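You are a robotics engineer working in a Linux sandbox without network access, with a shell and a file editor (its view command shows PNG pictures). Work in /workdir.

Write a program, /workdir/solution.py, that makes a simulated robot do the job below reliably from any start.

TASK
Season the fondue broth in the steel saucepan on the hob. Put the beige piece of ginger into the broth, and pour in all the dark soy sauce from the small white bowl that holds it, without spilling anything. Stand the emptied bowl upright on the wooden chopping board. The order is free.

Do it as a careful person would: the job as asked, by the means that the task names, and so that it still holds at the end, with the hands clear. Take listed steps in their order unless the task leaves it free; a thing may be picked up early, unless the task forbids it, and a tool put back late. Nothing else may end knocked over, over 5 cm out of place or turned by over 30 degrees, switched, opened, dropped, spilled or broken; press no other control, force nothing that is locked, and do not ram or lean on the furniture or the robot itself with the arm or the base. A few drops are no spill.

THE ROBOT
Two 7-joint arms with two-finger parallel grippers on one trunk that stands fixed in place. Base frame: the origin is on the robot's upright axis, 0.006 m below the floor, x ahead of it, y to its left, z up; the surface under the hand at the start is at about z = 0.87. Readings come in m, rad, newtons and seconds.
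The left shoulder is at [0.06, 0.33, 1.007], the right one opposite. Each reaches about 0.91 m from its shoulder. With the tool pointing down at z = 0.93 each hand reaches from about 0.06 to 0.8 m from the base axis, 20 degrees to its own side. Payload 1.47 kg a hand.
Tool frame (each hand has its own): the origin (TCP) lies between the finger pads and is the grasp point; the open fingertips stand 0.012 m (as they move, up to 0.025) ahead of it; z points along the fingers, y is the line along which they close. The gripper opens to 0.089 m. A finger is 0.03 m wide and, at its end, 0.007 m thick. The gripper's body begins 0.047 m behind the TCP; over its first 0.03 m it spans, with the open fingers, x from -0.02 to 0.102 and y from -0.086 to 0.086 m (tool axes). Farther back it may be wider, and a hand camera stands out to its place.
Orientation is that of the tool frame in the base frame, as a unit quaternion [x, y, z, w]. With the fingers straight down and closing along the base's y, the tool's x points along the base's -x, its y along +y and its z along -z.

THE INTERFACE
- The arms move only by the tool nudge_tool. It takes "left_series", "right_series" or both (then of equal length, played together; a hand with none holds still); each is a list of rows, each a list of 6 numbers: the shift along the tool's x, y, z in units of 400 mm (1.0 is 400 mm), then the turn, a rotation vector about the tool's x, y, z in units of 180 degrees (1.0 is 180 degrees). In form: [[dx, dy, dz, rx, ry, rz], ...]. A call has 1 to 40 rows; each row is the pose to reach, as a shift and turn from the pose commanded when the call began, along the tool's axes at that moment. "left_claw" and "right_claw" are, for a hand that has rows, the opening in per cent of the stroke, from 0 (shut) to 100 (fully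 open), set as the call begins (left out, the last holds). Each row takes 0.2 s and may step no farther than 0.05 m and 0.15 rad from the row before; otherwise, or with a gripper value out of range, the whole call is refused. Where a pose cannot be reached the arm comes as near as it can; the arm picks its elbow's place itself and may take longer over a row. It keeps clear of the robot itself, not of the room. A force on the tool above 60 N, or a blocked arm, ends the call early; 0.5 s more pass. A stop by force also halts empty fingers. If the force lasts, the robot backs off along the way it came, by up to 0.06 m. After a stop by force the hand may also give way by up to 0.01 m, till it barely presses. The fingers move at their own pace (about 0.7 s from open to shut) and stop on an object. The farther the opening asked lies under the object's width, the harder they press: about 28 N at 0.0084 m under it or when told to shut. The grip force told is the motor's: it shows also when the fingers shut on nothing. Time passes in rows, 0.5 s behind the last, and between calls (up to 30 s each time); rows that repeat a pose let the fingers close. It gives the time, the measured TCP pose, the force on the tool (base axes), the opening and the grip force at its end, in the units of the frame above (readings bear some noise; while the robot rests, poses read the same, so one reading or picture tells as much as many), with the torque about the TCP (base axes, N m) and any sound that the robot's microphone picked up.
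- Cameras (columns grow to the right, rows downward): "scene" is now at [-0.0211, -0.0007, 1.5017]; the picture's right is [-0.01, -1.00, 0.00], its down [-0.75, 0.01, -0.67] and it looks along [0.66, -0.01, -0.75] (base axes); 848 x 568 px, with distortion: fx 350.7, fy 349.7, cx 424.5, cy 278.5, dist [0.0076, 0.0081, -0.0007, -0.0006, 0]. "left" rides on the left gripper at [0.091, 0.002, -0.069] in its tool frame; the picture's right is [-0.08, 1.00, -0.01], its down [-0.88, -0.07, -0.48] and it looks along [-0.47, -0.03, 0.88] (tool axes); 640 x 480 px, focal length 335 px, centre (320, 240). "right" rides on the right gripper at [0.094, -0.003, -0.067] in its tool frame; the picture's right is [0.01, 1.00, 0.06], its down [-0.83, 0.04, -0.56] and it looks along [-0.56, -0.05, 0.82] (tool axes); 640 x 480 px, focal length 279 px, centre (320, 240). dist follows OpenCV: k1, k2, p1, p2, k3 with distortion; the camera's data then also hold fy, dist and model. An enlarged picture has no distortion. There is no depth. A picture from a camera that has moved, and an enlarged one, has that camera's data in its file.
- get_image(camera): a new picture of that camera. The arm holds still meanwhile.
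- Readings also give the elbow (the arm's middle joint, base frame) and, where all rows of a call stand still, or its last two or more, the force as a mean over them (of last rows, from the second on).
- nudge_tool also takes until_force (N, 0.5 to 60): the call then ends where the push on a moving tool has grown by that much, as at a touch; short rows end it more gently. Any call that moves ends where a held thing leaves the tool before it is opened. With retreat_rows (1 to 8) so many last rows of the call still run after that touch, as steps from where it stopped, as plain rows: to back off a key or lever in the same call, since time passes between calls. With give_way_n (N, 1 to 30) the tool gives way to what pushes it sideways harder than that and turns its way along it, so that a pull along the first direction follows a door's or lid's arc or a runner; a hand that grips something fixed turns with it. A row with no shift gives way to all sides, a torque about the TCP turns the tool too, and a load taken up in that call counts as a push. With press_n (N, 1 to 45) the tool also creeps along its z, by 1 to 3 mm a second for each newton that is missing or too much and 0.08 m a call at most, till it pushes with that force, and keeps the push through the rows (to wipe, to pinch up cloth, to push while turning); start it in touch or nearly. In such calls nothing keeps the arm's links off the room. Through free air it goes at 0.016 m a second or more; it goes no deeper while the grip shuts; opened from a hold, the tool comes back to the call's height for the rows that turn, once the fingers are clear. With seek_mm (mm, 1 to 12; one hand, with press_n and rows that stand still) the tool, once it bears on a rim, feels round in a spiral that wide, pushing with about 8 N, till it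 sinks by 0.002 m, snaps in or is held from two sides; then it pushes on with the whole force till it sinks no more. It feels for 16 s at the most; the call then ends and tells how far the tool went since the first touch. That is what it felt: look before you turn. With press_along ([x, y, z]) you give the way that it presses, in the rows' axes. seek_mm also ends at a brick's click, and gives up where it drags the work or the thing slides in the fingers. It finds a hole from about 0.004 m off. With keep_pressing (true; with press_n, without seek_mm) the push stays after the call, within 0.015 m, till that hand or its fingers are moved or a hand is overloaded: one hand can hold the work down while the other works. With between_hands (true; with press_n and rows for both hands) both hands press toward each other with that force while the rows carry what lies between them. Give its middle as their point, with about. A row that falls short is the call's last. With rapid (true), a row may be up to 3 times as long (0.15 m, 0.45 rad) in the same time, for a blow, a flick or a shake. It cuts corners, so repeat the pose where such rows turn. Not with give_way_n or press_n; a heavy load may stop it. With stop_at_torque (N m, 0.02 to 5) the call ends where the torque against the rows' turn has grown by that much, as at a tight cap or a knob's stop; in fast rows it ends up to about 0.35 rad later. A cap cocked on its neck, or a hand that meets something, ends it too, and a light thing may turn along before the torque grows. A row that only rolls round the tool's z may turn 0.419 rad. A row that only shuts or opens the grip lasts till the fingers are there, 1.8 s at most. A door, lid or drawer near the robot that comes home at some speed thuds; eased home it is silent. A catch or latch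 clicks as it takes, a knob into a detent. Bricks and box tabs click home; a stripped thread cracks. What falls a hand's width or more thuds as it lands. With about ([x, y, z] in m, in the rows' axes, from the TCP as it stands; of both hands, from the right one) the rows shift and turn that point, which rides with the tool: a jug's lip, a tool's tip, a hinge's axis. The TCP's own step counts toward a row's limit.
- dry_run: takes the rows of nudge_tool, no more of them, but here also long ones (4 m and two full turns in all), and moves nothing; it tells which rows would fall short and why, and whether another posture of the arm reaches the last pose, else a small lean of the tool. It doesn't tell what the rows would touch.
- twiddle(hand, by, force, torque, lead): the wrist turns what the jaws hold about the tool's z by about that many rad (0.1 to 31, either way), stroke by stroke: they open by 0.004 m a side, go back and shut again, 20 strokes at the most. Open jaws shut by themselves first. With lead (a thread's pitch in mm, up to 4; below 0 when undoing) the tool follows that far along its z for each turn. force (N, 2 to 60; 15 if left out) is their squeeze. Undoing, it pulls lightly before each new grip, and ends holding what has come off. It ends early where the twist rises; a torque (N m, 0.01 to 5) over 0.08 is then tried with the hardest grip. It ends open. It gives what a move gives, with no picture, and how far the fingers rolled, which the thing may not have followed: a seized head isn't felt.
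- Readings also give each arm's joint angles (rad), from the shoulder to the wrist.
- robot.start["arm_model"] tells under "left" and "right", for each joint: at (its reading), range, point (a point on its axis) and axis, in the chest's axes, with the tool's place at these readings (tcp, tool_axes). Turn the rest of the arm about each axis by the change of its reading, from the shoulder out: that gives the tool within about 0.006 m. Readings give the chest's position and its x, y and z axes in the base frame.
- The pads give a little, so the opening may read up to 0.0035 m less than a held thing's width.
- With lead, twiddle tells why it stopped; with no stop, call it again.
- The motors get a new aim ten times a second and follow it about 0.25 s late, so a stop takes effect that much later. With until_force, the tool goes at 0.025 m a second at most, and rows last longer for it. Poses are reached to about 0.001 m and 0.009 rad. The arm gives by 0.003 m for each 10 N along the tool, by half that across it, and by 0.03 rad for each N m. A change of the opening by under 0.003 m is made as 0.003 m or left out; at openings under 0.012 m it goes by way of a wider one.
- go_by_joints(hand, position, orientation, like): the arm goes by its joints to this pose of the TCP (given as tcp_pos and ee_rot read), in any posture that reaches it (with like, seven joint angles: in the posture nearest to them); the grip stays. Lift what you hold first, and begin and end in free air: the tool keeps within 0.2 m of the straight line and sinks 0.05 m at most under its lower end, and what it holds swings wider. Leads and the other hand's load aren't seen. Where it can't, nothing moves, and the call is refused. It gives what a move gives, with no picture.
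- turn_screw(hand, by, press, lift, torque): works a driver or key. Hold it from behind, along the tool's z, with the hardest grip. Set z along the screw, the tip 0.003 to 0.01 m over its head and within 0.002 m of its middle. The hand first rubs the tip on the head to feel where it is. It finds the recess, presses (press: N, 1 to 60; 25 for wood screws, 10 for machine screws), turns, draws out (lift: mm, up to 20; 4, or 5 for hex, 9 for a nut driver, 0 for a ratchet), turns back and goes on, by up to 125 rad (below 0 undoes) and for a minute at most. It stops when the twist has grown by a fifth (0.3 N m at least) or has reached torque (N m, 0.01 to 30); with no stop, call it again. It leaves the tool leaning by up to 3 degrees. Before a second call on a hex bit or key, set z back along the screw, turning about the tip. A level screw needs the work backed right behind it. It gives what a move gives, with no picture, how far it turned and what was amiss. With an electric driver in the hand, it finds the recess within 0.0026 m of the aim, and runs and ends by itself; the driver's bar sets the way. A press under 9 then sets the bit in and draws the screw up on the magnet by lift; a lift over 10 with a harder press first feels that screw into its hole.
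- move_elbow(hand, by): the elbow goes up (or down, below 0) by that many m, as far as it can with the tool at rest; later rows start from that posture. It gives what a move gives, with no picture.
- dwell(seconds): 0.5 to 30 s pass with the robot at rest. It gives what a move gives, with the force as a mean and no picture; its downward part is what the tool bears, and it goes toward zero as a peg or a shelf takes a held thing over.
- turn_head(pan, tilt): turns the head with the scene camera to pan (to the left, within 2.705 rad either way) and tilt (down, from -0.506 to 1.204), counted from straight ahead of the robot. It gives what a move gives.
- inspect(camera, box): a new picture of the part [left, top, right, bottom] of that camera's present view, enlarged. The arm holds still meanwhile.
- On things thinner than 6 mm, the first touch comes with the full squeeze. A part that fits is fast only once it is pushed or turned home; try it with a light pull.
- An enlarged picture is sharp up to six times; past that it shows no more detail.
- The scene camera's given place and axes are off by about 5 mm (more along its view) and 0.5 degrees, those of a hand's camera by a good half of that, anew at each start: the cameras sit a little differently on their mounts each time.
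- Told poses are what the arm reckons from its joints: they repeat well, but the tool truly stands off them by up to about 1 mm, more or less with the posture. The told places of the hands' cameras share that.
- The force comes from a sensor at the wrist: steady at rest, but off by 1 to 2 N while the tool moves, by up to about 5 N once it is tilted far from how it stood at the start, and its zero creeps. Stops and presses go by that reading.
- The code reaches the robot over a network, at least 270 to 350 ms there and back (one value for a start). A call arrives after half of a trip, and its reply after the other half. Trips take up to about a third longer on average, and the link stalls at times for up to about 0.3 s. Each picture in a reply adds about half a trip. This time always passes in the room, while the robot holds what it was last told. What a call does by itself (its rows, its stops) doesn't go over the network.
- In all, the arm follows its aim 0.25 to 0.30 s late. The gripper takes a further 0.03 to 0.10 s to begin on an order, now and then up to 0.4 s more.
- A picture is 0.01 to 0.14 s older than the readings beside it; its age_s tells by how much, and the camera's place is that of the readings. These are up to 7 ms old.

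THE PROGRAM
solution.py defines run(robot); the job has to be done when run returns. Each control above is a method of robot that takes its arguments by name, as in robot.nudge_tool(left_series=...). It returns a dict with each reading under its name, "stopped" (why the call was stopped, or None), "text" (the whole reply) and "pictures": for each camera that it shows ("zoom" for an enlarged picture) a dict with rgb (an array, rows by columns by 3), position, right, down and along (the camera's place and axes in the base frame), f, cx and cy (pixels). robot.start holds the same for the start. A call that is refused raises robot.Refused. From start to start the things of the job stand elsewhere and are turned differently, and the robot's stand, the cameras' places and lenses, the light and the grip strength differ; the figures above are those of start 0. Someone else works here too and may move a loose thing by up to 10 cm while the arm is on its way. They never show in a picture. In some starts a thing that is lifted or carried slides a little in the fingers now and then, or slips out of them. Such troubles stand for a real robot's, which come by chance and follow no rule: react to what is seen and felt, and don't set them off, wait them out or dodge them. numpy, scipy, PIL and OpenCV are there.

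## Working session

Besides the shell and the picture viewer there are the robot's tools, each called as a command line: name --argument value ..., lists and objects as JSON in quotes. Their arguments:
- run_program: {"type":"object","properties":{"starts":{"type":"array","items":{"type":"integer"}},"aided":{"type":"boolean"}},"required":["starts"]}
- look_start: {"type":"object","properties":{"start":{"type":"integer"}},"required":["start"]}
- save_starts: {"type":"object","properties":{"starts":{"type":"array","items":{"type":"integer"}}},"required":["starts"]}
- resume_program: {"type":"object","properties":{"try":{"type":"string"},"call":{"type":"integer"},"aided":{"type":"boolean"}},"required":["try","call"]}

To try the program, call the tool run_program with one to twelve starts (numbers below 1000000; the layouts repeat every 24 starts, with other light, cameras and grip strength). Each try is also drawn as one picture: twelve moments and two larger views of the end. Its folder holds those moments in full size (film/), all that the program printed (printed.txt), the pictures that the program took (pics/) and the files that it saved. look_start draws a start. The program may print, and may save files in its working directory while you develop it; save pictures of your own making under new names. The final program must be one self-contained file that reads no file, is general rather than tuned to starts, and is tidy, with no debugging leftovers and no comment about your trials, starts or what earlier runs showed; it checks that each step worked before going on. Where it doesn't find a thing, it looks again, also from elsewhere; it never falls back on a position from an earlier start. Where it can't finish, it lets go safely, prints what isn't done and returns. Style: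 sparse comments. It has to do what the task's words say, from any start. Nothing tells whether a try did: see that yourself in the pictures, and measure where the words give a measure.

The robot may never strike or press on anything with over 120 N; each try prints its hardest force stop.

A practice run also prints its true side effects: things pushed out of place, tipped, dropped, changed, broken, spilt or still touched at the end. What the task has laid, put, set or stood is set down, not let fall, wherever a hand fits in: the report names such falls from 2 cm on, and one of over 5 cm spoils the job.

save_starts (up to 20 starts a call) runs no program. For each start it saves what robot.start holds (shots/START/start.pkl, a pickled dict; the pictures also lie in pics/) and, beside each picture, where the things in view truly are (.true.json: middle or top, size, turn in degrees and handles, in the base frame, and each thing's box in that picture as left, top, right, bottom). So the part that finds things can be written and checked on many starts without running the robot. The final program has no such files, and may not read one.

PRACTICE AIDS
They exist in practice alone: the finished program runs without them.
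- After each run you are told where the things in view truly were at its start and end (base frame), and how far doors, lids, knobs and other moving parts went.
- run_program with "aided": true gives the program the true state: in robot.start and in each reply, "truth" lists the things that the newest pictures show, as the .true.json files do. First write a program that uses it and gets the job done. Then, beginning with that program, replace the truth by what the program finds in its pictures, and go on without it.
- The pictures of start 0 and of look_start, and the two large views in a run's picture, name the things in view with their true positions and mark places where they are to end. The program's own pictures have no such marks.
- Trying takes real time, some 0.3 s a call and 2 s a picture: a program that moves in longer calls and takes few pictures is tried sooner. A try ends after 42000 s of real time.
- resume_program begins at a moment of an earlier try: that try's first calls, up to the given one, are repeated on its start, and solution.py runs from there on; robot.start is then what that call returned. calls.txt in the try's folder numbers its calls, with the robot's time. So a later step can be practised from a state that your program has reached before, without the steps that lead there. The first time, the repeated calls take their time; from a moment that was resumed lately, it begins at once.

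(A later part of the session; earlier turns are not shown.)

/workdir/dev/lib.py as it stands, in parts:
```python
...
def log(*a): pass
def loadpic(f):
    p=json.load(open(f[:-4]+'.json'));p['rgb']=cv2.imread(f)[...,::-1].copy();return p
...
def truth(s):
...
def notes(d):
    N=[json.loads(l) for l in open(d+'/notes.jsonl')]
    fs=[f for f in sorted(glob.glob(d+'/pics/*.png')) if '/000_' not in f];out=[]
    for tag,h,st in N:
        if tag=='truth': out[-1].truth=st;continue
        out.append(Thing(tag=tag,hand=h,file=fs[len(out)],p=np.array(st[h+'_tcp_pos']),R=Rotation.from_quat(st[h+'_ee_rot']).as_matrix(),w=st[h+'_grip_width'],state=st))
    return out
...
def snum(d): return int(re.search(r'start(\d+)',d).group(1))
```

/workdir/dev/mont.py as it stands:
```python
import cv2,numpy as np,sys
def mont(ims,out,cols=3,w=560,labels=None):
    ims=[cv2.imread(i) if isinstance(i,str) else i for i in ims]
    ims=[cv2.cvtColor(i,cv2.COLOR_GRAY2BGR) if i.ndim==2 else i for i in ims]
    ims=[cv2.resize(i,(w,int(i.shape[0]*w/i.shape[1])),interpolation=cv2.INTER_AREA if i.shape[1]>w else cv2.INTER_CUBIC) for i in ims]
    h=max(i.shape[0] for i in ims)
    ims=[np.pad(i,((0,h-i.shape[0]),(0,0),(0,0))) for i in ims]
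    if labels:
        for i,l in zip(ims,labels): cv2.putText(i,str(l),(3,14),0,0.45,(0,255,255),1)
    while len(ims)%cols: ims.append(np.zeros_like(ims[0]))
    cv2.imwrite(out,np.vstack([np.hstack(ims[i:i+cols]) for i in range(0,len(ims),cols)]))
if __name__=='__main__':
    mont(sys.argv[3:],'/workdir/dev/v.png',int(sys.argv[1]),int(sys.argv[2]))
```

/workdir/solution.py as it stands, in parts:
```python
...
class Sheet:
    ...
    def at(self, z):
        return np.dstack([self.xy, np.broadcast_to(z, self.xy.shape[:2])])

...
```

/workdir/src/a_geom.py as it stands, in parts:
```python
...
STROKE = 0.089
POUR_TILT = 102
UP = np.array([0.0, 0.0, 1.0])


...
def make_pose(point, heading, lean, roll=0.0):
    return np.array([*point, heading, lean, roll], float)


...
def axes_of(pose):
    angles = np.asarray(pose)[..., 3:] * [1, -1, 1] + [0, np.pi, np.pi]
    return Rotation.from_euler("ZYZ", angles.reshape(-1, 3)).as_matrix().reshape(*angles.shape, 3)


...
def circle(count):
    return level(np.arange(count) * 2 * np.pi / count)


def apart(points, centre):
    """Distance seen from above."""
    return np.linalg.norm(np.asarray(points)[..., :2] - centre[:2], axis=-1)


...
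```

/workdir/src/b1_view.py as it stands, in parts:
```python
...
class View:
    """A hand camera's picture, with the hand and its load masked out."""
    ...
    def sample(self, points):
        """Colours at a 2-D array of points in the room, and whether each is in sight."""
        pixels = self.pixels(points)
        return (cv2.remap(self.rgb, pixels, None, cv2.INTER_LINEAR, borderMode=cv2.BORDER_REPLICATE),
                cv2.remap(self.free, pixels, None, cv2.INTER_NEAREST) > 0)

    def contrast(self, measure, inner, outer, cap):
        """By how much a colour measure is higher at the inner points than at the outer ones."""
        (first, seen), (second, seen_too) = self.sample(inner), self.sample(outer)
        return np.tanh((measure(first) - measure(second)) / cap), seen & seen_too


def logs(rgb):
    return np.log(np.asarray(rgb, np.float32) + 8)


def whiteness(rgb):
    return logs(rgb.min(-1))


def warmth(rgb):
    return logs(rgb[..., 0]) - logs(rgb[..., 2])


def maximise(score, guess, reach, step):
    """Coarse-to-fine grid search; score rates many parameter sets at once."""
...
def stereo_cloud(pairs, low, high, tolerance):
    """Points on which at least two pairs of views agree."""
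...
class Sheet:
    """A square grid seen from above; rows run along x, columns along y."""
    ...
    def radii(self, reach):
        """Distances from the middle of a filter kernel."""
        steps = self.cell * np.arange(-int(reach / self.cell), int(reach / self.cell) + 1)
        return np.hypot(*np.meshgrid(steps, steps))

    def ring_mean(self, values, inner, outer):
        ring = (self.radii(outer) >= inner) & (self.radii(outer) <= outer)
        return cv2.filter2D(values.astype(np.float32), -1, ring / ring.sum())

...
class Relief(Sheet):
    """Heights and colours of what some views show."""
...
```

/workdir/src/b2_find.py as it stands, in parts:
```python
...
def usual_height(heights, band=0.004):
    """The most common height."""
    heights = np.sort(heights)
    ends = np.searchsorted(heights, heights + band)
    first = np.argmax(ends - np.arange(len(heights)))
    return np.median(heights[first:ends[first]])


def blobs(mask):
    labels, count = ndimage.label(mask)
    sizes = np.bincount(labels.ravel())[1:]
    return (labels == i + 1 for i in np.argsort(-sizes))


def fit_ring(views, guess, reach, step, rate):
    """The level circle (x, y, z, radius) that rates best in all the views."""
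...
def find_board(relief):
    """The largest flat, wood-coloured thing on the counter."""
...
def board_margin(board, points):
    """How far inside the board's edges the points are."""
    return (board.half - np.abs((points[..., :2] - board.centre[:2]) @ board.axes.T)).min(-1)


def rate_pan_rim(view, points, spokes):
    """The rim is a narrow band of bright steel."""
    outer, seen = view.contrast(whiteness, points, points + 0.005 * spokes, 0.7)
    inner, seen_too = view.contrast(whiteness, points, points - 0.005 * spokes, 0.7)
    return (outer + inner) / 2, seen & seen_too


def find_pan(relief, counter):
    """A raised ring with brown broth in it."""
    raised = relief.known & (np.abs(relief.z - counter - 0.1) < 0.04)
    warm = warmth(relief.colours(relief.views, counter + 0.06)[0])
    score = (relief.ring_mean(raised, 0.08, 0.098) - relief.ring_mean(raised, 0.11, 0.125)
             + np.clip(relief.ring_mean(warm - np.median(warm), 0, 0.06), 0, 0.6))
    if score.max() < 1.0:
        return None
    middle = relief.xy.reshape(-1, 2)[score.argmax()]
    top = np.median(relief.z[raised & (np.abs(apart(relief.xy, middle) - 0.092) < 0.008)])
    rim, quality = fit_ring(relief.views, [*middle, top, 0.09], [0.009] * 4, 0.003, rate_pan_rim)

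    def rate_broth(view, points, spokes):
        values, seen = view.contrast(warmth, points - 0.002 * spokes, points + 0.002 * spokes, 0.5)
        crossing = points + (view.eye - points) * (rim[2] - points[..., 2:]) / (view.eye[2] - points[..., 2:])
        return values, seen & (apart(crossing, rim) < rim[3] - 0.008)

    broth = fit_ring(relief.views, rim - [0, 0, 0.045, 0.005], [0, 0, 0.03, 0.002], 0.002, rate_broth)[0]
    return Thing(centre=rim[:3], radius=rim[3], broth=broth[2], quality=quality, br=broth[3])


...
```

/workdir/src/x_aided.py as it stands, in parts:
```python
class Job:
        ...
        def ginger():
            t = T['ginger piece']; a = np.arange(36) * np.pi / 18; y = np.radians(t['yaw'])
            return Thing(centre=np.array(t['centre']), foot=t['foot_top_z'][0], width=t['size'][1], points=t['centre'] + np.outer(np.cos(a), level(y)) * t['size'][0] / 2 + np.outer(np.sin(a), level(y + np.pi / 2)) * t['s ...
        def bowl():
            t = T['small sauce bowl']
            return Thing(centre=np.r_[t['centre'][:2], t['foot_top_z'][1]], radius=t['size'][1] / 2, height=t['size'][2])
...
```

View /workdir/dev/v.png

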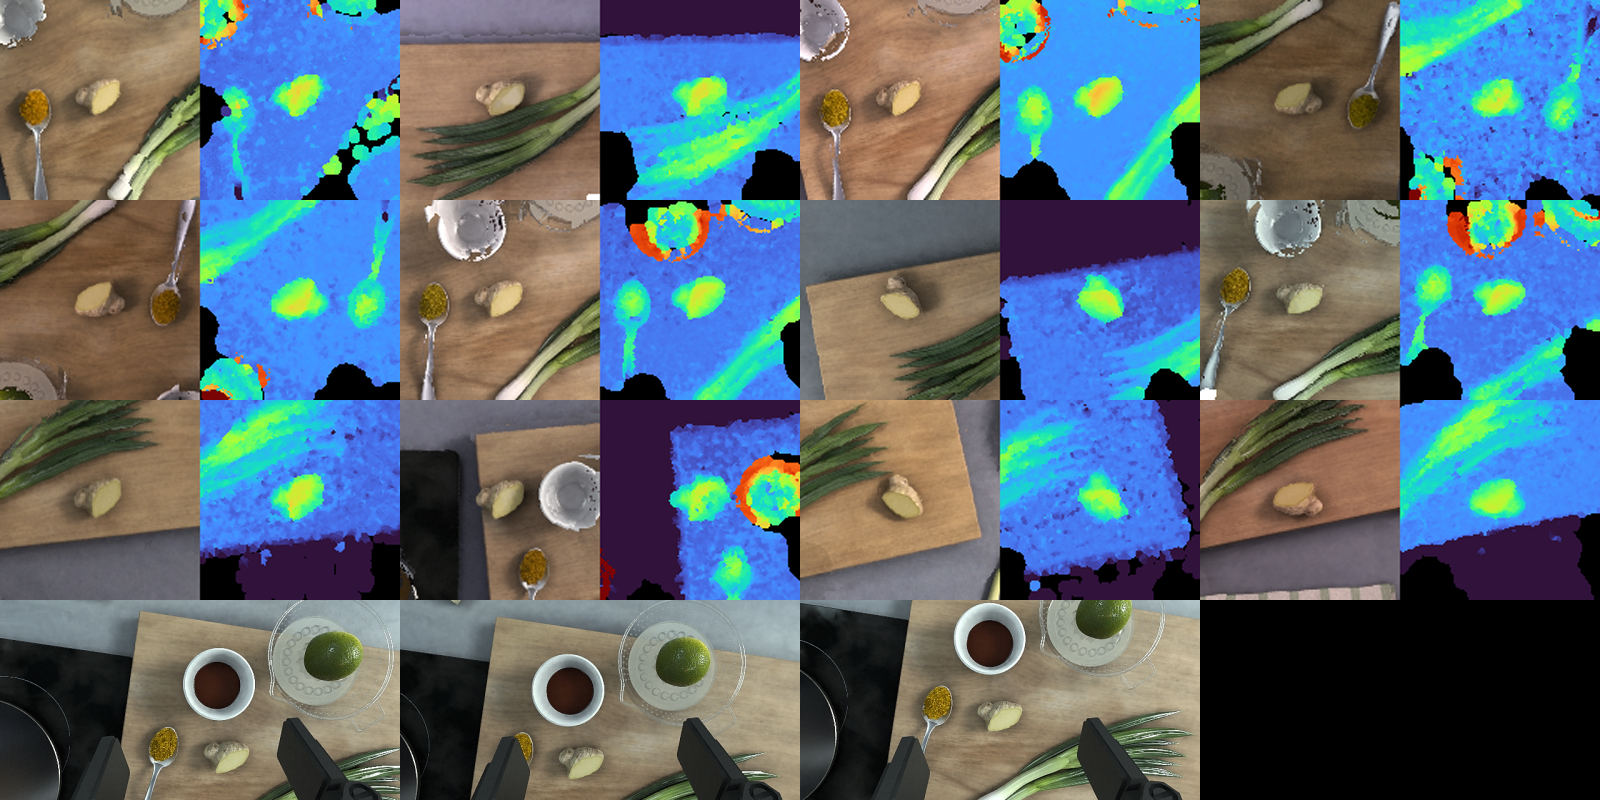

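```bash
cd /workdir; python3 - <<'E'
s=open('src/b2_find.py').read()
a=s.index("def find_pan(")
s=s[:a]+'''def measure_pan(views, guess, reach):
    """Rim and broth level of the pan near a guess (x, y, z, radius); None if it isn't there."""
    rim, quality = fit_ring(views, guess, reach, 0.003, rate_pan_rim)

    def rate_broth(view, points, spokes):
        values, seen = view.contrast(warmth, points - 0.0015 * spokes, points + 0.0015 * spokes, 0.5)
        crossing = points + (view.eye - points) * (rim[2] - points[..., 2:]) / (view.eye[2] - points[..., 2:])
        return values, seen & (apart(crossing, rim) < rim[3] - 0.008)

    broth = fit_ring(views, rim - [0, 0, 0.04, PAN_LIP], [0, 0, 0.026, 0], 0.002, rate_broth)[0]
    log('pan', rim, quality, broth)
    return Thing(centre=rim[:3], radius=rim[3], broth=broth[2]) if quality > 0.25 else None


def find_pan(relief, counter):
    """A raised ring with brown broth in it."""
    raised = relief.known & (np.abs(relief.z - counter - 0.1) < 0.04)
    warm = warmth(relief.colours(relief.views, counter + 0.06)[0])
    score = (relief.ring_mean(raised, 0.08, 0.098) - relief.ring_mean(raised, 0.11, 0.125)
             + np.clip(relief.ring_mean(warm - np.median(warm), 0, 0.06), 0, 0.6))
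    log('pan score', score.max())
    if score.max() < 1.0:
        return None
    middle = relief.xy.reshape(-1, 2)[score.argmax()]
    top = np.median(relief.z[raised & (np.abs(apart(relief.xy, middle) - 0.09) < 0.01)])
    return measure_pan(relief.views, [*middle, top, 0.09], [0.009] * 4)


def rate_bowl_rim(view, points, spokes):
    """The rim is whiter than what lies around it."""
    pixel = np.linalg.norm(points[0, 0] - view.eye) / view.f
    return view.contrast(whiteness, points - 1.5 * pixel * spokes, points + 1.5 * pixel * spokes, 0.6)


def sauce_share(view, centre, radius, axes=np.eye(3)):
    """The share of the bowl's opening that shows pooled dark sauce; single drops don't count."""
    sheet = Sheet(np.zeros(2), radius, 0.001)
    colours, seen = view.sample(centre + sheet.at(0) @ axes.T)
    out = apart(sheet.xy, np.zeros(2)) / radius
    wall, middle = seen & (out > 0.75) & (out < 0.97), seen & (out < 0.9)
    if wall.sum() < 100:
        return 0.0
    white = whiteness(colours)
    dark = middle & (white < np.percentile(white[wall], 70) - 0.85)
    return ndimage.binary_opening(dark, sheet.radii(0.004) <= 0.004).sum() / middle.sum()


def find_bowls(sheet, views, board):
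    """Small white rings standing level on the board or the counter, the clearest first."""
    guesses = []
    for top in np.array([board.centre[2], board.counter]) + 1.05 * BOWL_RADIUS:
        colours, seen = sheet.colours(views, top)
        white = np.where(seen, whiteness(colours), np.nan)
        rim, around = ([ndimage.shift(white, np.round(size * BOWL_RADIUS * spoke[:2] / sheet.cell), order=0, cval=np.nan)
                        for spoke in circle(24)] for size in (0.88, 1.15))
        score = np.nan_to_num(np.tanh(np.subtract(rim, around) / 0.4)).mean(0)
        for _ in range(2):
            guesses.append(sheet.at(top).reshape(-1, 3)[score.argmax()])
            score[apart(sheet.xy, guesses[-1]) < 0.04] = -1
    bowls = []
    for guess in guesses:
        rim, quality = fit_ring(views, [*guess, BOWL_RADIUS], [0.006, 0.006, 0.01, 0.002], 0.002, rate_bowl_rim)
        height = rim[2] - support(board, rim)
        if quality > 0.5 and 0.02 < height < 0.052:
            sauce = np.percentile([sauce_share(view, rim[:3], rim[3]) for view in views], 75)
            bowls.append(Thing(centre=rim[:3], radius=rim[3], height=height, sauce=sauce, quality=quality))
    return sorted(bowls, key=lambda bowl: -bowl.quality)


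def bowl_in_hand(view, bowl, lean):
    """How the held bowl sits: its rim's middle in the tool frame, its tilt toward one finger, its sauce."""
    spokes = circle(64)
    level_axes = axes_of(make_pose(UP, 0, lean)).T

    def score(trials):
        axes = view.tool @ level_axes @ Rotation.from_euler("x", trials[:, 3:]).as_matrix()
        outward = spokes @ axes.transpose(0, 2, 1)
        centres = view.tcp + trials[:, None, :3] @ (view.tool @ level_axes).T
        return rate_bowl_rim(view, centres + bowl.radius * outward, outward)[0].mean(1)

    best, quality = maximise(score, np.zeros(4), [0.018, 0, 0.018, 0.48], [0.001, 1, 0.002, 0.06])
    middle = level_axes @ best[:3]
    axes = view.tool @ level_axes @ Rotation.from_euler("x", best[3]).as_matrix()
    sauce = sauce_share(view, view.tcp + view.tool @ middle, bowl.radius, axes)
    log('in hand', best, quality, sauce)
    return Thing(lean=lean, middle=middle, tilt=best[3], sauce=sauce) if quality > 0.2 else None


def tint(rgb):
    """Red over green, green over blue and brightness, all as logarithms."""
    return logs(rgb) @ np.array([[1, 0, 0], [-1, 1, 1], [0, -1, 0]])


def find_gingers(relief, board, wood):
    """Thumb-sized lumps that are a little yellower than the wood, the likeliest first."""
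    rise = relief.z - support(board, relief.xy)
    redness, yellowness, brightness = np.moveaxis(tint(relief.rgb) - wood, -1, 0)
    beige = (np.abs(redness + 0.06) < 0.11) & (np.abs(yellowness - 0.09) < 0.23) & (brightness > -0.65)
    lump = relief.known & (rise > 0.007) & (rise < 0.05) & beige
    lump = ndimage.binary_opening(ndimage.binary_fill_holes(lump), relief.radii(0.005) <= 0.005)
    gingers = []
    for blob in blobs(lump):
        area = blob.sum() * relief.cell ** 2
        if area < 3e-4:
            break
        points = relief.at(relief.z)[blob]
        extents = np.ptp(points @ circle(36).T, axis=0)
        height = np.percentile(rise[blob], 95)
        doubt = np.linalg.norm([np.log(area / 9e-4) / 0.5, (extents.max() - 0.044) / 0.01,
                                min(height - 0.019, 0) / 0.005, (np.median(redness[blob]) + 0.07) / 0.05,
                                (np.median(yellowness[blob]) - 0.05) / 0.09])
        around = relief.known & (np.abs(apart(relief.xy, points.mean(0)) - 0.035) < 0.01) & (np.abs(rise) < 0.009)
        if doubt < 3 and around.any():
            foot = support(board, points.mean(0)) + usual_height(rise[around])
            gingers.append(Thing(centre=points.mean(0), points=points, width=extents.min(), foot=foot, doubt=doubt))
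    return sorted(gingers, key=lambda ginger: ginger.doubt + 2 * (board_margin(board, ginger.centre) < 0))


def likeness(relief, view, centre):
    """How well a new view shows what the relief has around a place (1 is the same)."""
    colours, seen = view.sample(relief.at(relief.z))
    patch = ndimage.binary_erosion(seen, iterations=3) & (apart(relief.xy, centre) < 0.03)
    if patch.sum() < 200:
        return 0.0
    old, new = (ndimage.gaussian_filter(green, 1) - ndimage.gaussian_filter(green, 6)
                for green in (logs(relief.rgb[..., 1]), logs(np.where(seen, colours[..., 1], relief.rgb[..., 1]))))
    return np.corrcoef(old[patch], new[patch])[0, 1]


def floating_area(views, pan):
    """Size of the largest pale patch on the broth that all views agree on, unlike glare and steam."""
    sheet = Sheet(pan.centre, pan.radius, 0.0015)
    surface = apart(sheet.xy, pan.centre) < pan.radius - 0.014
    pale = surface.copy()
    for view in views:
        colours, seen = view.sample(sheet.at(pan.broth + 0.004))
        shade = tint(colours)
        redness, _, brightness = np.moveaxis(shade - np.median(shade[surface & seen], axis=0), -1, 0)
        pale &= (brightness > 0.25) & (redness < -0.08)
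    return next(blobs(ndimage.binary_opening(pale)), np.zeros(1)).sum() * sheet.cell ** 2
'''
s=s.replace('''def rate_pan_rim''','''def support(board, points):
    """Height of the surface under the points."""
    return np.where(board_margin(board, points) > -0.004, board.centre[2], board.counter)


def rate_pan_rim''')
open('src/b2_find.py','w').write(s)
s=open('src/a_geom.py').read()
s=s.replace("POUR_TILT = 102","POUR_TILT = 102\nBOWL_RADIUS = 0.033\nPAN_LIP = 0.0055")
open('src/a_geom.py','w').write(s)
E
cat > dev/t9.py <<'E'
from lib import *
import lib
mm=lambda v:np.round(1000*np.asarray(v)).astype(int);Q=[]
lib.log=lambda *a:Q.append(a)
for d in sorted(glob.glob('../runs/006*')):
    N=notes(d);T=truth(snum(d));E,c=pickle.load(open('cache/'+os.path.basename(d),'rb'))
    V=[view(n,E[n.hand]) for n in N if n.tag=='survey'];t=time.time()
    R=Relief(V,c,[0.6,0],0.7,0.005);B=find_board(R);P=find_pan(R,B.counter)
    o=f'{snum(d)} ps{Q[-2][1]:.2f}'
    bs=find_bowls(Sheet(B.centre,0.45,0.002),V,B)
    o+=' B'+''.join(f"({mm(apart(b.centre,T['bowl']))} q{b.quality:.2f} s{b.sauce:.2f})" for b in bs)
    W=[view(n,E[n.hand]) for n in N if n.tag=='bowl']
    bs=find_bowls(Sheet(bs[0].centre,0.15,0.002),W,B);b=bs[0]
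    o+=' b'+''.join(f"({mm(apart(b.centre,T['bowl']))} q{b.quality:.2f} s{b.sauce:.2f})" for b in bs)
    wood={}
    o+=' G'
    for h,U in (('left',V[:5]),('right',V[5:])):
        R=Relief(U,c,B.centre,0.45,0.0025);wood[h]=np.median(tint(R.rgb)[(board_margin(B,R.xy)>0.01)&(abs(R.z-B.centre[2])<0.004)&R.colours(U,R.z)[1]],0)
        o+=h[0]+''.join(f"({mm(apart(g.centre,T['ginger']))} {g.doubt:.1f})" for g in find_gingers(R,B,wood[h]))
    M=[n for n in N if n.tag=='ginger'];U=[view(n,E[n.hand]) for n in M];zb=B.centre[2]
    R=Relief(U,stereo_cloud([(U[i],U[i-1]) for i in range(3)],zb-0.04,zb+0.09,0.0015),T['ginger'],0.15,0.0015)
    gs=find_gingers(R,B,wood[M[0].hand])
    o+=' g'+''.join(f"({mm(apart(g.centre,T['ginger']))} {g.doubt:.1f} w{mm(g.width)} f{mm(g.foot-T['board'][2])})" for g in gs)+'\n     '
    for n in N:
        if n.tag=='preginger': o+=f' like {likeness(R,view(n,E[n.hand]),gs[0].centre):.2f}'
        if n.tag=='overpan':
            p=measure_pan([view(n,E[n.hand],np.array([[0,0,0,0.028]]) if n.w>0.055 else np.array([[0,0,0.015,0.02]]))],[*P.centre,P.radius],[0.11,0.11,0.003,0])
            o+=f" P{mm(Q[-1][1][:3]-T['pan'][:3])} q{Q[-1][2]:.2f} br{mm(T['pan'][2]-Q[-1][3][2])}"
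        if n.tag in('heldbowl','emptied'):
            bowl_in_hand(View(loadpic(n.file),n.p,n.R,np.zeros((0,4)),E[n.hand]),b,np.arccos(-n.R[2,2]));q=Q[-1]
            o+=f" H{mm(q[1][[0,2]])} {np.degrees(q[1][3]):.0f}/{n.truth['small sauce bowl']['tilt']} q{q[2]:.2f} s{q[3]:.2f}"
        if n.tag=='dropped': o+=f' fl {1e6*floating_area([view(n,E[n.hand])],p or P):.0f}'
    print(o)
E
cd dev; time python3 t9.py; python3 -c "
import pickle,numpy as np
J=np.array([[pickle.load(open(f'../shots/{s}/start.pkl','rb'))[h+'_joint angles'] for h in ('left','right')] for s in range(40)]);print(J.min(0),J.max(0),J[34])"
```

```text
1 ps1.53 B(4 q0.81 s0.47)(4 q0.81 s0.47)(549 q0.67 s0.00)(543 q0.62 s0.00) b(1 q0.87 s0.51)(2 q0.85 s0.52) Gl(9 1.5)(108 2.1)(174 2.2)(99 2.4)(102 2.6)r(8 1.5)(88 2.1)(174 2.3) g(6 1.1 w33 f-2)
      H[ 3 -3] 3/1 q0.82 s0.49 P[ -5   2 -10] q0.46 br35 H[ 4 -3] 2/1 q0.85 s0.00 like 0.85 P[ 0  2 -9] q0.77 br42 fl 814
10 ps1.34 B(1 q0.87 s0.53)(1 q0.75 s0.53)(576 q0.71 s0.04)(570 q0.67 s0.05) b(1 q0.86 s0.53) Gl(5 1.7)(151 1.8)(446 2.4)r(6 1.2)(157 2.3) g(5 1.6 w36 f-2)
      H[ 4 -3] 1/0 q0.86 s0.51 P[  7  -3 -13] q0.47 br52 H[ 4 -3] -3/0 q0.85 s0.02 like 0.76 P[  2  -1 -10] q0.60 br42 fl 860
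12 ps1.51 B(2 q0.82 s0.53)(3 q0.81 s0.54)(570 q0.65 s0.00) b(2 q0.92 s0.54) Gl(5 1.3)(293 2.5)r(4 1.3)(92 1.9)(100 2.6) g(4 1.1 w36 f0)
      H[ 3 -2] -1/0 q0.83 s0.50 P[  0   0 -13] q0.52 br39 H[ 3 -3] -6/1 q0.85 s0.00 like 0.52 P[ 1  0 -9] q0.53 br41 fl 770
13 ps1.54 B(3 q0.77 s0.52)(3 q0.77 s0.52)(563 q0.64 s0.09)(559 q0.62 s0.09) b(2 q0.84 s0.51) Gl(4 1.2)(102 2.1)(85 2.8)r(4 1.1)(230 2.5) g(3 0.9 w35 f-1)
      H[ -7 -16] 23/0 q0.21 s0.27 P[  2  -1 -11] q0.72 br42 H[ 2 10] 18/0 q0.20 s0.00 like 0.86 P[  1   0 -10] q0.72 br43 fl 790
17 ps1.49 B(1 q0.90 s0.53)(590 q0.77 s0.06)(581 q0.68 s0.05)(2 q0.62 s0.52) b(1 q0.89 s0.52) Gl(2 1.1)(99 2.7)r(2 1.2)(100 2.4) g(4 1.2 w39 f-1)
      H[ 3 -5] 0/0 q0.80 s0.51 P[  1   0 -11] q0.70 br44 H[ 3 -5] -1/0 q0.81 s0.00 like 0.90 P[  1  -1 -11] q0.71 br41 fl 765
18 ps1.49 B(1 q0.85 s0.52)(2 q0.75 s0.51) b(1 q0.91 s0.51) Gl(5 1.7)(105 1.9)(122 2.1)(142 2.5)(87 2.6)(166 2.8)(255 2.5)r(3 1.9)(112 1.9) g(3 1.6 w37 f-3)
      H[ 2 -5] 0/1 q0.84 s0.48 P[  1  -3 -12] q0.44 br50 H[ 2 -6] 1/3 q0.83 s0.00 like 0.76 P[  2  -1 -13] q0.59 br38 fl 819
[[-0.714 -0.435 -0.59   1.21  -0.211  1.716 -2.564]
 [ 0.592 -0.627 -0.567  1.185 -0.295  1.817 -2.466]] [[ 1.374 -0.082  0.141  1.758  0.033  2.136  2.386]
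 [ 1.44  -0.133  0.075  1.738  0.024  2.217 -2.358]] [[-0.714 -0.431 -0.04   1.634 -0.017  1.937  2.386]
 [ 1.117 -0.3   -0.419  1.538 -0.126  1.876 -2.464]]Traceback (most recent call last):
  File "/workdir/dev/t9.py", line 13, in <module>
    bs=find_bowls(Sheet(bs[0].centre,0.15,0.002),W,B);b=bs[0]
                                                        ~~^^^
IndexError: list index out of range

real	0m35.150s
user	0m33.840s
sys	0m2.169s
```

```bash
cd /workdir && ls -la . src dev runs && cat src/a_geom.py
```

```text
.:
total 64
drwxr-xr-x  9 agent agent  4096 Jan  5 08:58 .
drwxr-xr-x 22 root  root   4096 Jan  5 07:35 ..
drwxr-xr-x  2 agent agent  4096 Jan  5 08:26 __pycache__
drwxr-xr-x  3 agent agent  4096 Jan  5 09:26 dev
drwxr-xr-x  2 agent agent  4096 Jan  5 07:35 pics
drwxr-xr-x 19 agent agent  4096 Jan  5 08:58 runs
drwxr-xr-x 42 agent agent  4096 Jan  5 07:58 shots
-rw-r--r--  1 agent agent 26620 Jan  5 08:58 solution.py
drwxr-xr-x  2 agent agent  4096 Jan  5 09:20 src
drwxr-xr-x  3 agent agent  4096 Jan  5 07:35 start0

dev:
total 12660
drwxr-xr-x 3 agent agent    4096 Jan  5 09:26 .
drwxr-xr-x 9 agent agent    4096 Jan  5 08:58 ..
drwxr-xr-x 2 agent agent    4096 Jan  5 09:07 cache
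-rw-r--r-- 1 agent agent     684 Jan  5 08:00 cams.py
-rw-r--r-- 1 agent agent     989 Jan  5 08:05 geo.py
-rw-r--r-- 1 agent agent    2212 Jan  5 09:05 lib.py
-rw-r--r-- 1 agent agent 2710079 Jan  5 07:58 m0.png
-rw-r--r-- 1 agent agent 2687246 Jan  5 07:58 m1.png
-rw-r--r-- 1 agent agent 2877335 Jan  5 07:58 m2.png
-rw-r--r-- 1 agent agent 2778665 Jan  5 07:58 m3.png
-rw-r--r-- 1 agent agent     803 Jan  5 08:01 mont.py
-rw-r--r-- 1 agent agent     771 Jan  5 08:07 t1.py
-rw-r--r-- 1 agent agent     778 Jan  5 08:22 t2.py
-rw-r--r-- 1 agent agent     394 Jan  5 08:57 t3.py
-rw-r--r-- 1 agent agent     227 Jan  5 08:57 t4.py
-rw-r--r-- 1 agent agent     953 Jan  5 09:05 t5.py
-rw-r--r-- 1 agent agent     782 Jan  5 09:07 t6.py
-rw-r--r-- 1 agent agent    1101 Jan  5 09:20 t7.py
-rw-r--r-- 1 agent agent     873 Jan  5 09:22 t8.py
-rw-r--r-- 1 agent agent    2305 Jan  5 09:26 t9.py
-rw-r--r-- 1 agent agent     412 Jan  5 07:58 tab.py
-rw-r--r-- 1 agent agent 1827972 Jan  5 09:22 v.png

runs:
total 76
drwxr-xr-x 19 agent agent 4096 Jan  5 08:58 .
drwxr-xr-x  9 agent agent 4096 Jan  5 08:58 ..
drwxr-xr-x  4 agent agent 4096 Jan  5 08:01 003_start0
drwxr-xr-x  4 agent agent 4096 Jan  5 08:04 004_start16
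drwxr-xr-x  4 agent agent 4096 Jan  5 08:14 005_start0
drwxr-xr-x  4 agent agent 4096 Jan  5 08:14 005_start16
drwxr-xr-x  4 agent agent 4096 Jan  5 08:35 006_start1
drwxr-xr-x  4 agent agent 4096 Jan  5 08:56 006_start10
drwxr-xr-x  4 agent agent 4096 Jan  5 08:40 006_start12
drwxr-xr-x  4 agent agent 4096 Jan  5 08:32 006_start13
drwxr-xr-x  4 agent agent 4096 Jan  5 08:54 006_start17
drwxr-xr-x  4 agent agent 4096 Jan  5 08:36 006_start18
drwxr-xr-x  4 agent agent 4096 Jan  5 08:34 006_start19
drwxr-xr-x  4 agent agent 4096 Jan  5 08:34 006_start22
drwxr-xr-x  4 agent agent 4096 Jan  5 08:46 006_start24
drwxr-xr-x  4 agent agent 4096 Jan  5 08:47 006_start3
drwxr-xr-x  4 agent agent 4096 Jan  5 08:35 006_start5
drwxr-xr-x  4 agent agent 4096 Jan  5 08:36 006_start6
drwxr-xr-x  4 agent agent 4096 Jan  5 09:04 007_start5

src:
total 60
drwxr-xr-x 2 agent agent  4096 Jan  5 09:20 .
drwxr-xr-x 9 agent agent  4096 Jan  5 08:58 ..
-rw-r--r-- 1 agent agent  6637 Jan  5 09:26 a_geom.py
-rw-r--r-- 1 agent agent  8188 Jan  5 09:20 b1_view.py
-rw-r--r-- 1 agent agent 10048 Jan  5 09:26 b2_find.py
-rw-r--r-- 1 agent agent  7035 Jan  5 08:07 c_plan.py
-rw-r--r-- 1 agent agent  7807 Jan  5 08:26 x_aided.py
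-rw-r--r-- 1 agent agent   758 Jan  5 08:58 y_exp.py
-rw-r--r-- 1 agent agent   375 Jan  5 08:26 z_debug.py
"""Put the ginger into the broth, pour the soy sauce in, stand the bowl on the board.

A pose is (x, y, z, heading, lean, roll): the fingers lean from straight down toward
the heading, and at roll 0 the hand camera is on top.
"""
from itertools import product
from types import SimpleNamespace as Thing

import cv2
import numpy as np
from scipy import ndimage, optimize
from scipy.spatial import cKDTree
from scipy.spatial.transform import Rotation

SIDE = {"left": 1, "right": -1}
STROKE = 0.089
POUR_TILT = 102
BOWL_RADIUS = 0.033
PAN_LIP = 0.0055
UP = np.array([0.0, 0.0, 1.0])


class Trouble(Exception):
    """A step did not work."""


# ---------------------------------------------------------------- poses and arm model

def make_pose(point, heading, lean, roll=0.0):
    return np.array([*point, heading, lean, roll], float)


def shifted(pose, shift):
    return pose + np.r_[shift, 0, 0, 0]


def axes_of(pose):
    angles = np.asarray(pose)[..., 3:] * [1, -1, 1] + [0, np.pi, np.pi]
    return Rotation.from_euler("ZYZ", angles.reshape(-1, 3)).as_matrix().reshape(*angles.shape, 3)


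def level(angle):
    return np.stack([np.cos(angle), np.sin(angle), np.zeros_like(angle)], -1)


def circle(count):
    return level(np.arange(count) * 2 * np.pi / count)


def apart(points, centre):
    """Distance seen from above."""
    return np.linalg.norm(np.asarray(points)[..., :2] - centre[:2], axis=-1)


def resample(path, step, turn, ease=False):
    """Poses along a path of waypoints, at most step (m) and turn (rad) apart."""
    path = np.asarray(path)
    legs = np.diff(path, axis=0)
    effort = np.maximum(np.linalg.norm(legs[:, :3], axis=1) / step, np.abs(legs[:, 3:]).sum(1) / turn)
    knots = np.r_[0, np.cumsum(effort + 1e-6)]
    pace = np.ones(int(knots[-1]) + 1)
    if ease:
        pace = np.convolve(pace, np.ones(4))
    marks = np.cumsum(pace) / pace.sum() * knots[-1]
    return np.stack([np.interp(marks, knots, column) for column in path.T], 1)


def fingertip(width):
    """How far the fingertips stand ahead of the TCP."""
    return np.interp(width, [0.035, 0.05, 0.067, STROKE], [0.025, 0.0235, 0.02, 0.012])


def hand_spheres(width):
    """The hand as spheres (x, y, z, radius) in the tool frame."""
    tip = fingertip(width)
    knuckle = np.array([0, width / 2 + 0.011, tip - 0.047, 0.014])
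    crank = np.array([0, 0.046 + 0.35 * width, -0.035 - 0.37 * width, 0.012])
    half = [(x, width / 2 + 0.006, tip - z, 0.008) for x in (-0.009, 0.009) for z in (0.007, 0.02, 0.033)]
    half += [knuckle, (knuckle + crank) / 2, crank, (0, 0.058, -0.075, 0.012)]
    half += [(0, 0.027, -0.068, 0.028), (0, 0.022, -0.1, 0.032), (0, 0.016, -0.13, 0.036)]
    middle = [(0, 0, -0.068, 0.028), (0, 0, -0.17, 0.048), (0, 0, -0.22, 0.045), (0, 0, -0.27, 0.05),
              (0.094, 0, -0.08, 0.024), (0.06, 0, -0.108, 0.014), (-0.043, 0, -0.1, 0.024)]
    return np.vstack([half, np.multiply(half, [1, -1, 1, 1]), middle])


def placed(spheres, poses):
    """Centres of tool-frame spheres at the poses."""
    return np.asarray(poses)[..., None, :3] + spheres[:, :3] @ np.swapaxes(axes_of(poses), -1, -2)


class Arm:
    """Kinematics of one arm, for many postures at once."""

    def __init__(self, start, hand):
        model = start["arm_model"][hand]
        chest, axes = np.array(start["chest position"]), np.array(start["chest axes"])
        self.at = np.array(model["at"])
        self.low, self.high = np.array(model["range"]).T
        self.points = chest + np.array(model["point"]) @ axes
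        self.axes = np.array(model["axis"]) @ axes
        self.tcp = chest + np.array(model["tcp"]) @ axes
        self.tool = Rotation.from_quat(start[hand + "_ee_rot"]).as_matrix()
        self.shoulder = self.points[0]
        self.span = sum(np.linalg.norm(self.points[3] - self.points[i]) for i in (0, 5))

    def heading_to(self, point):
        return np.arctan2(point[..., 1] - self.shoulder[1], point[..., 0] - self.shoulder[0])

    def forward(self, joints):
        turn, shift = np.tile(np.eye(3), (len(joints), 1, 1)), 0
        points, axes = [], []
        for point, axis, angle in zip(self.points, self.axes, (joints - self.at).T):
            points.append(turn @ point + shift)
            axes.append(turn @ axis)
            turn = turn @ Rotation.from_rotvec(angle[:, None] * axis).as_matrix()
            shift = points[-1] - turn @ point
        return np.stack(points, 1), np.stack(axes, 1), turn @ self.tcp + shift, turn @ self.tool

    def solve(self, poses):
        """Elbow-up joint angles, and the reserve of reach (m; below 0 is out of reach)."""
        wanted = axes_of(poses)
        heading = self.heading_to(poses[:, :3] - 0.25 * wanted[:, :, 2])
        sense = self.axes[0, 2]
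        joints = np.tile([0, 0.2, 0, 2.2, 0, 0, 0], (len(poses), 1))
        joints[:, 0] = sense * heading
        joints[:, 5] = 0.7 - poses[:, 4]
        joints[:, 6] = sense * (poses[:, 5] + heading - poses[:, 3])
        for pull in [0.5] * 15 + [0] * 10:
            points, axes, tcp, tool = self.forward(joints)
            twist = Rotation.from_matrix(wanted @ tool.transpose(0, 2, 1)).as_rotvec()
            error = np.c_[poses[:, :3] - tcp, 0.3 * twist]
            jacobian = np.concatenate([np.cross(axes, tcp[:, None] - points), 0.3 * axes], 2)
            rise = pull * np.cross(axes, points[:, 3:4] - points)[..., 2] * (np.arange(7) < 3)
            rest = error - np.einsum("nj,njk->nk", rise, jacobian)
            gram = jacobian.transpose(0, 2, 1) @ jacobian + 2e-4 * np.eye(6)
            step = rise + (jacobian @ np.linalg.solve(gram, rest[..., None]))[..., 0]
            step /= np.maximum(1, np.abs(step).max(1, keepdims=True) / 0.3)
            joints = np.clip(joints + step, self.low + 0.1, self.high - [0.1, 0.1, 0.1, 0.22, 0.1, 0.1, 0.1])
        reserve = self.span - np.linalg.norm(points[:, 5] - self.shoulder, axis=1)
        miss = np.linalg.norm(error, axis=1)
        return joints, np.where(miss > 0.001, -miss, reserve)

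    def links(self, joints):
        """Centres and radii of spheres that cover the arm."""
        points, axes = self.forward(joints)[:2]
        elbow, wrist, bulge = points[:, 3], points[:, 5], -0.065 * axes[:, 5]
        forearm = elbow - wrist
        centres = [wrist, wrist + bulge, wrist + bulge + 0.18 * forearm, wrist + bulge / 2 + 0.35 * forearm,
                   wrist + 0.5 * forearm, wrist + 0.65 * forearm, wrist + 0.8 * forearm, elbow,
                   0.65 * elbow + 0.35 * self.shoulder]
        return np.stack(centres, 1), np.array([0.05, 0.05, 0.045, 0.06, 0.06, 0.065, 0.075, 0.085, 0.075])
```

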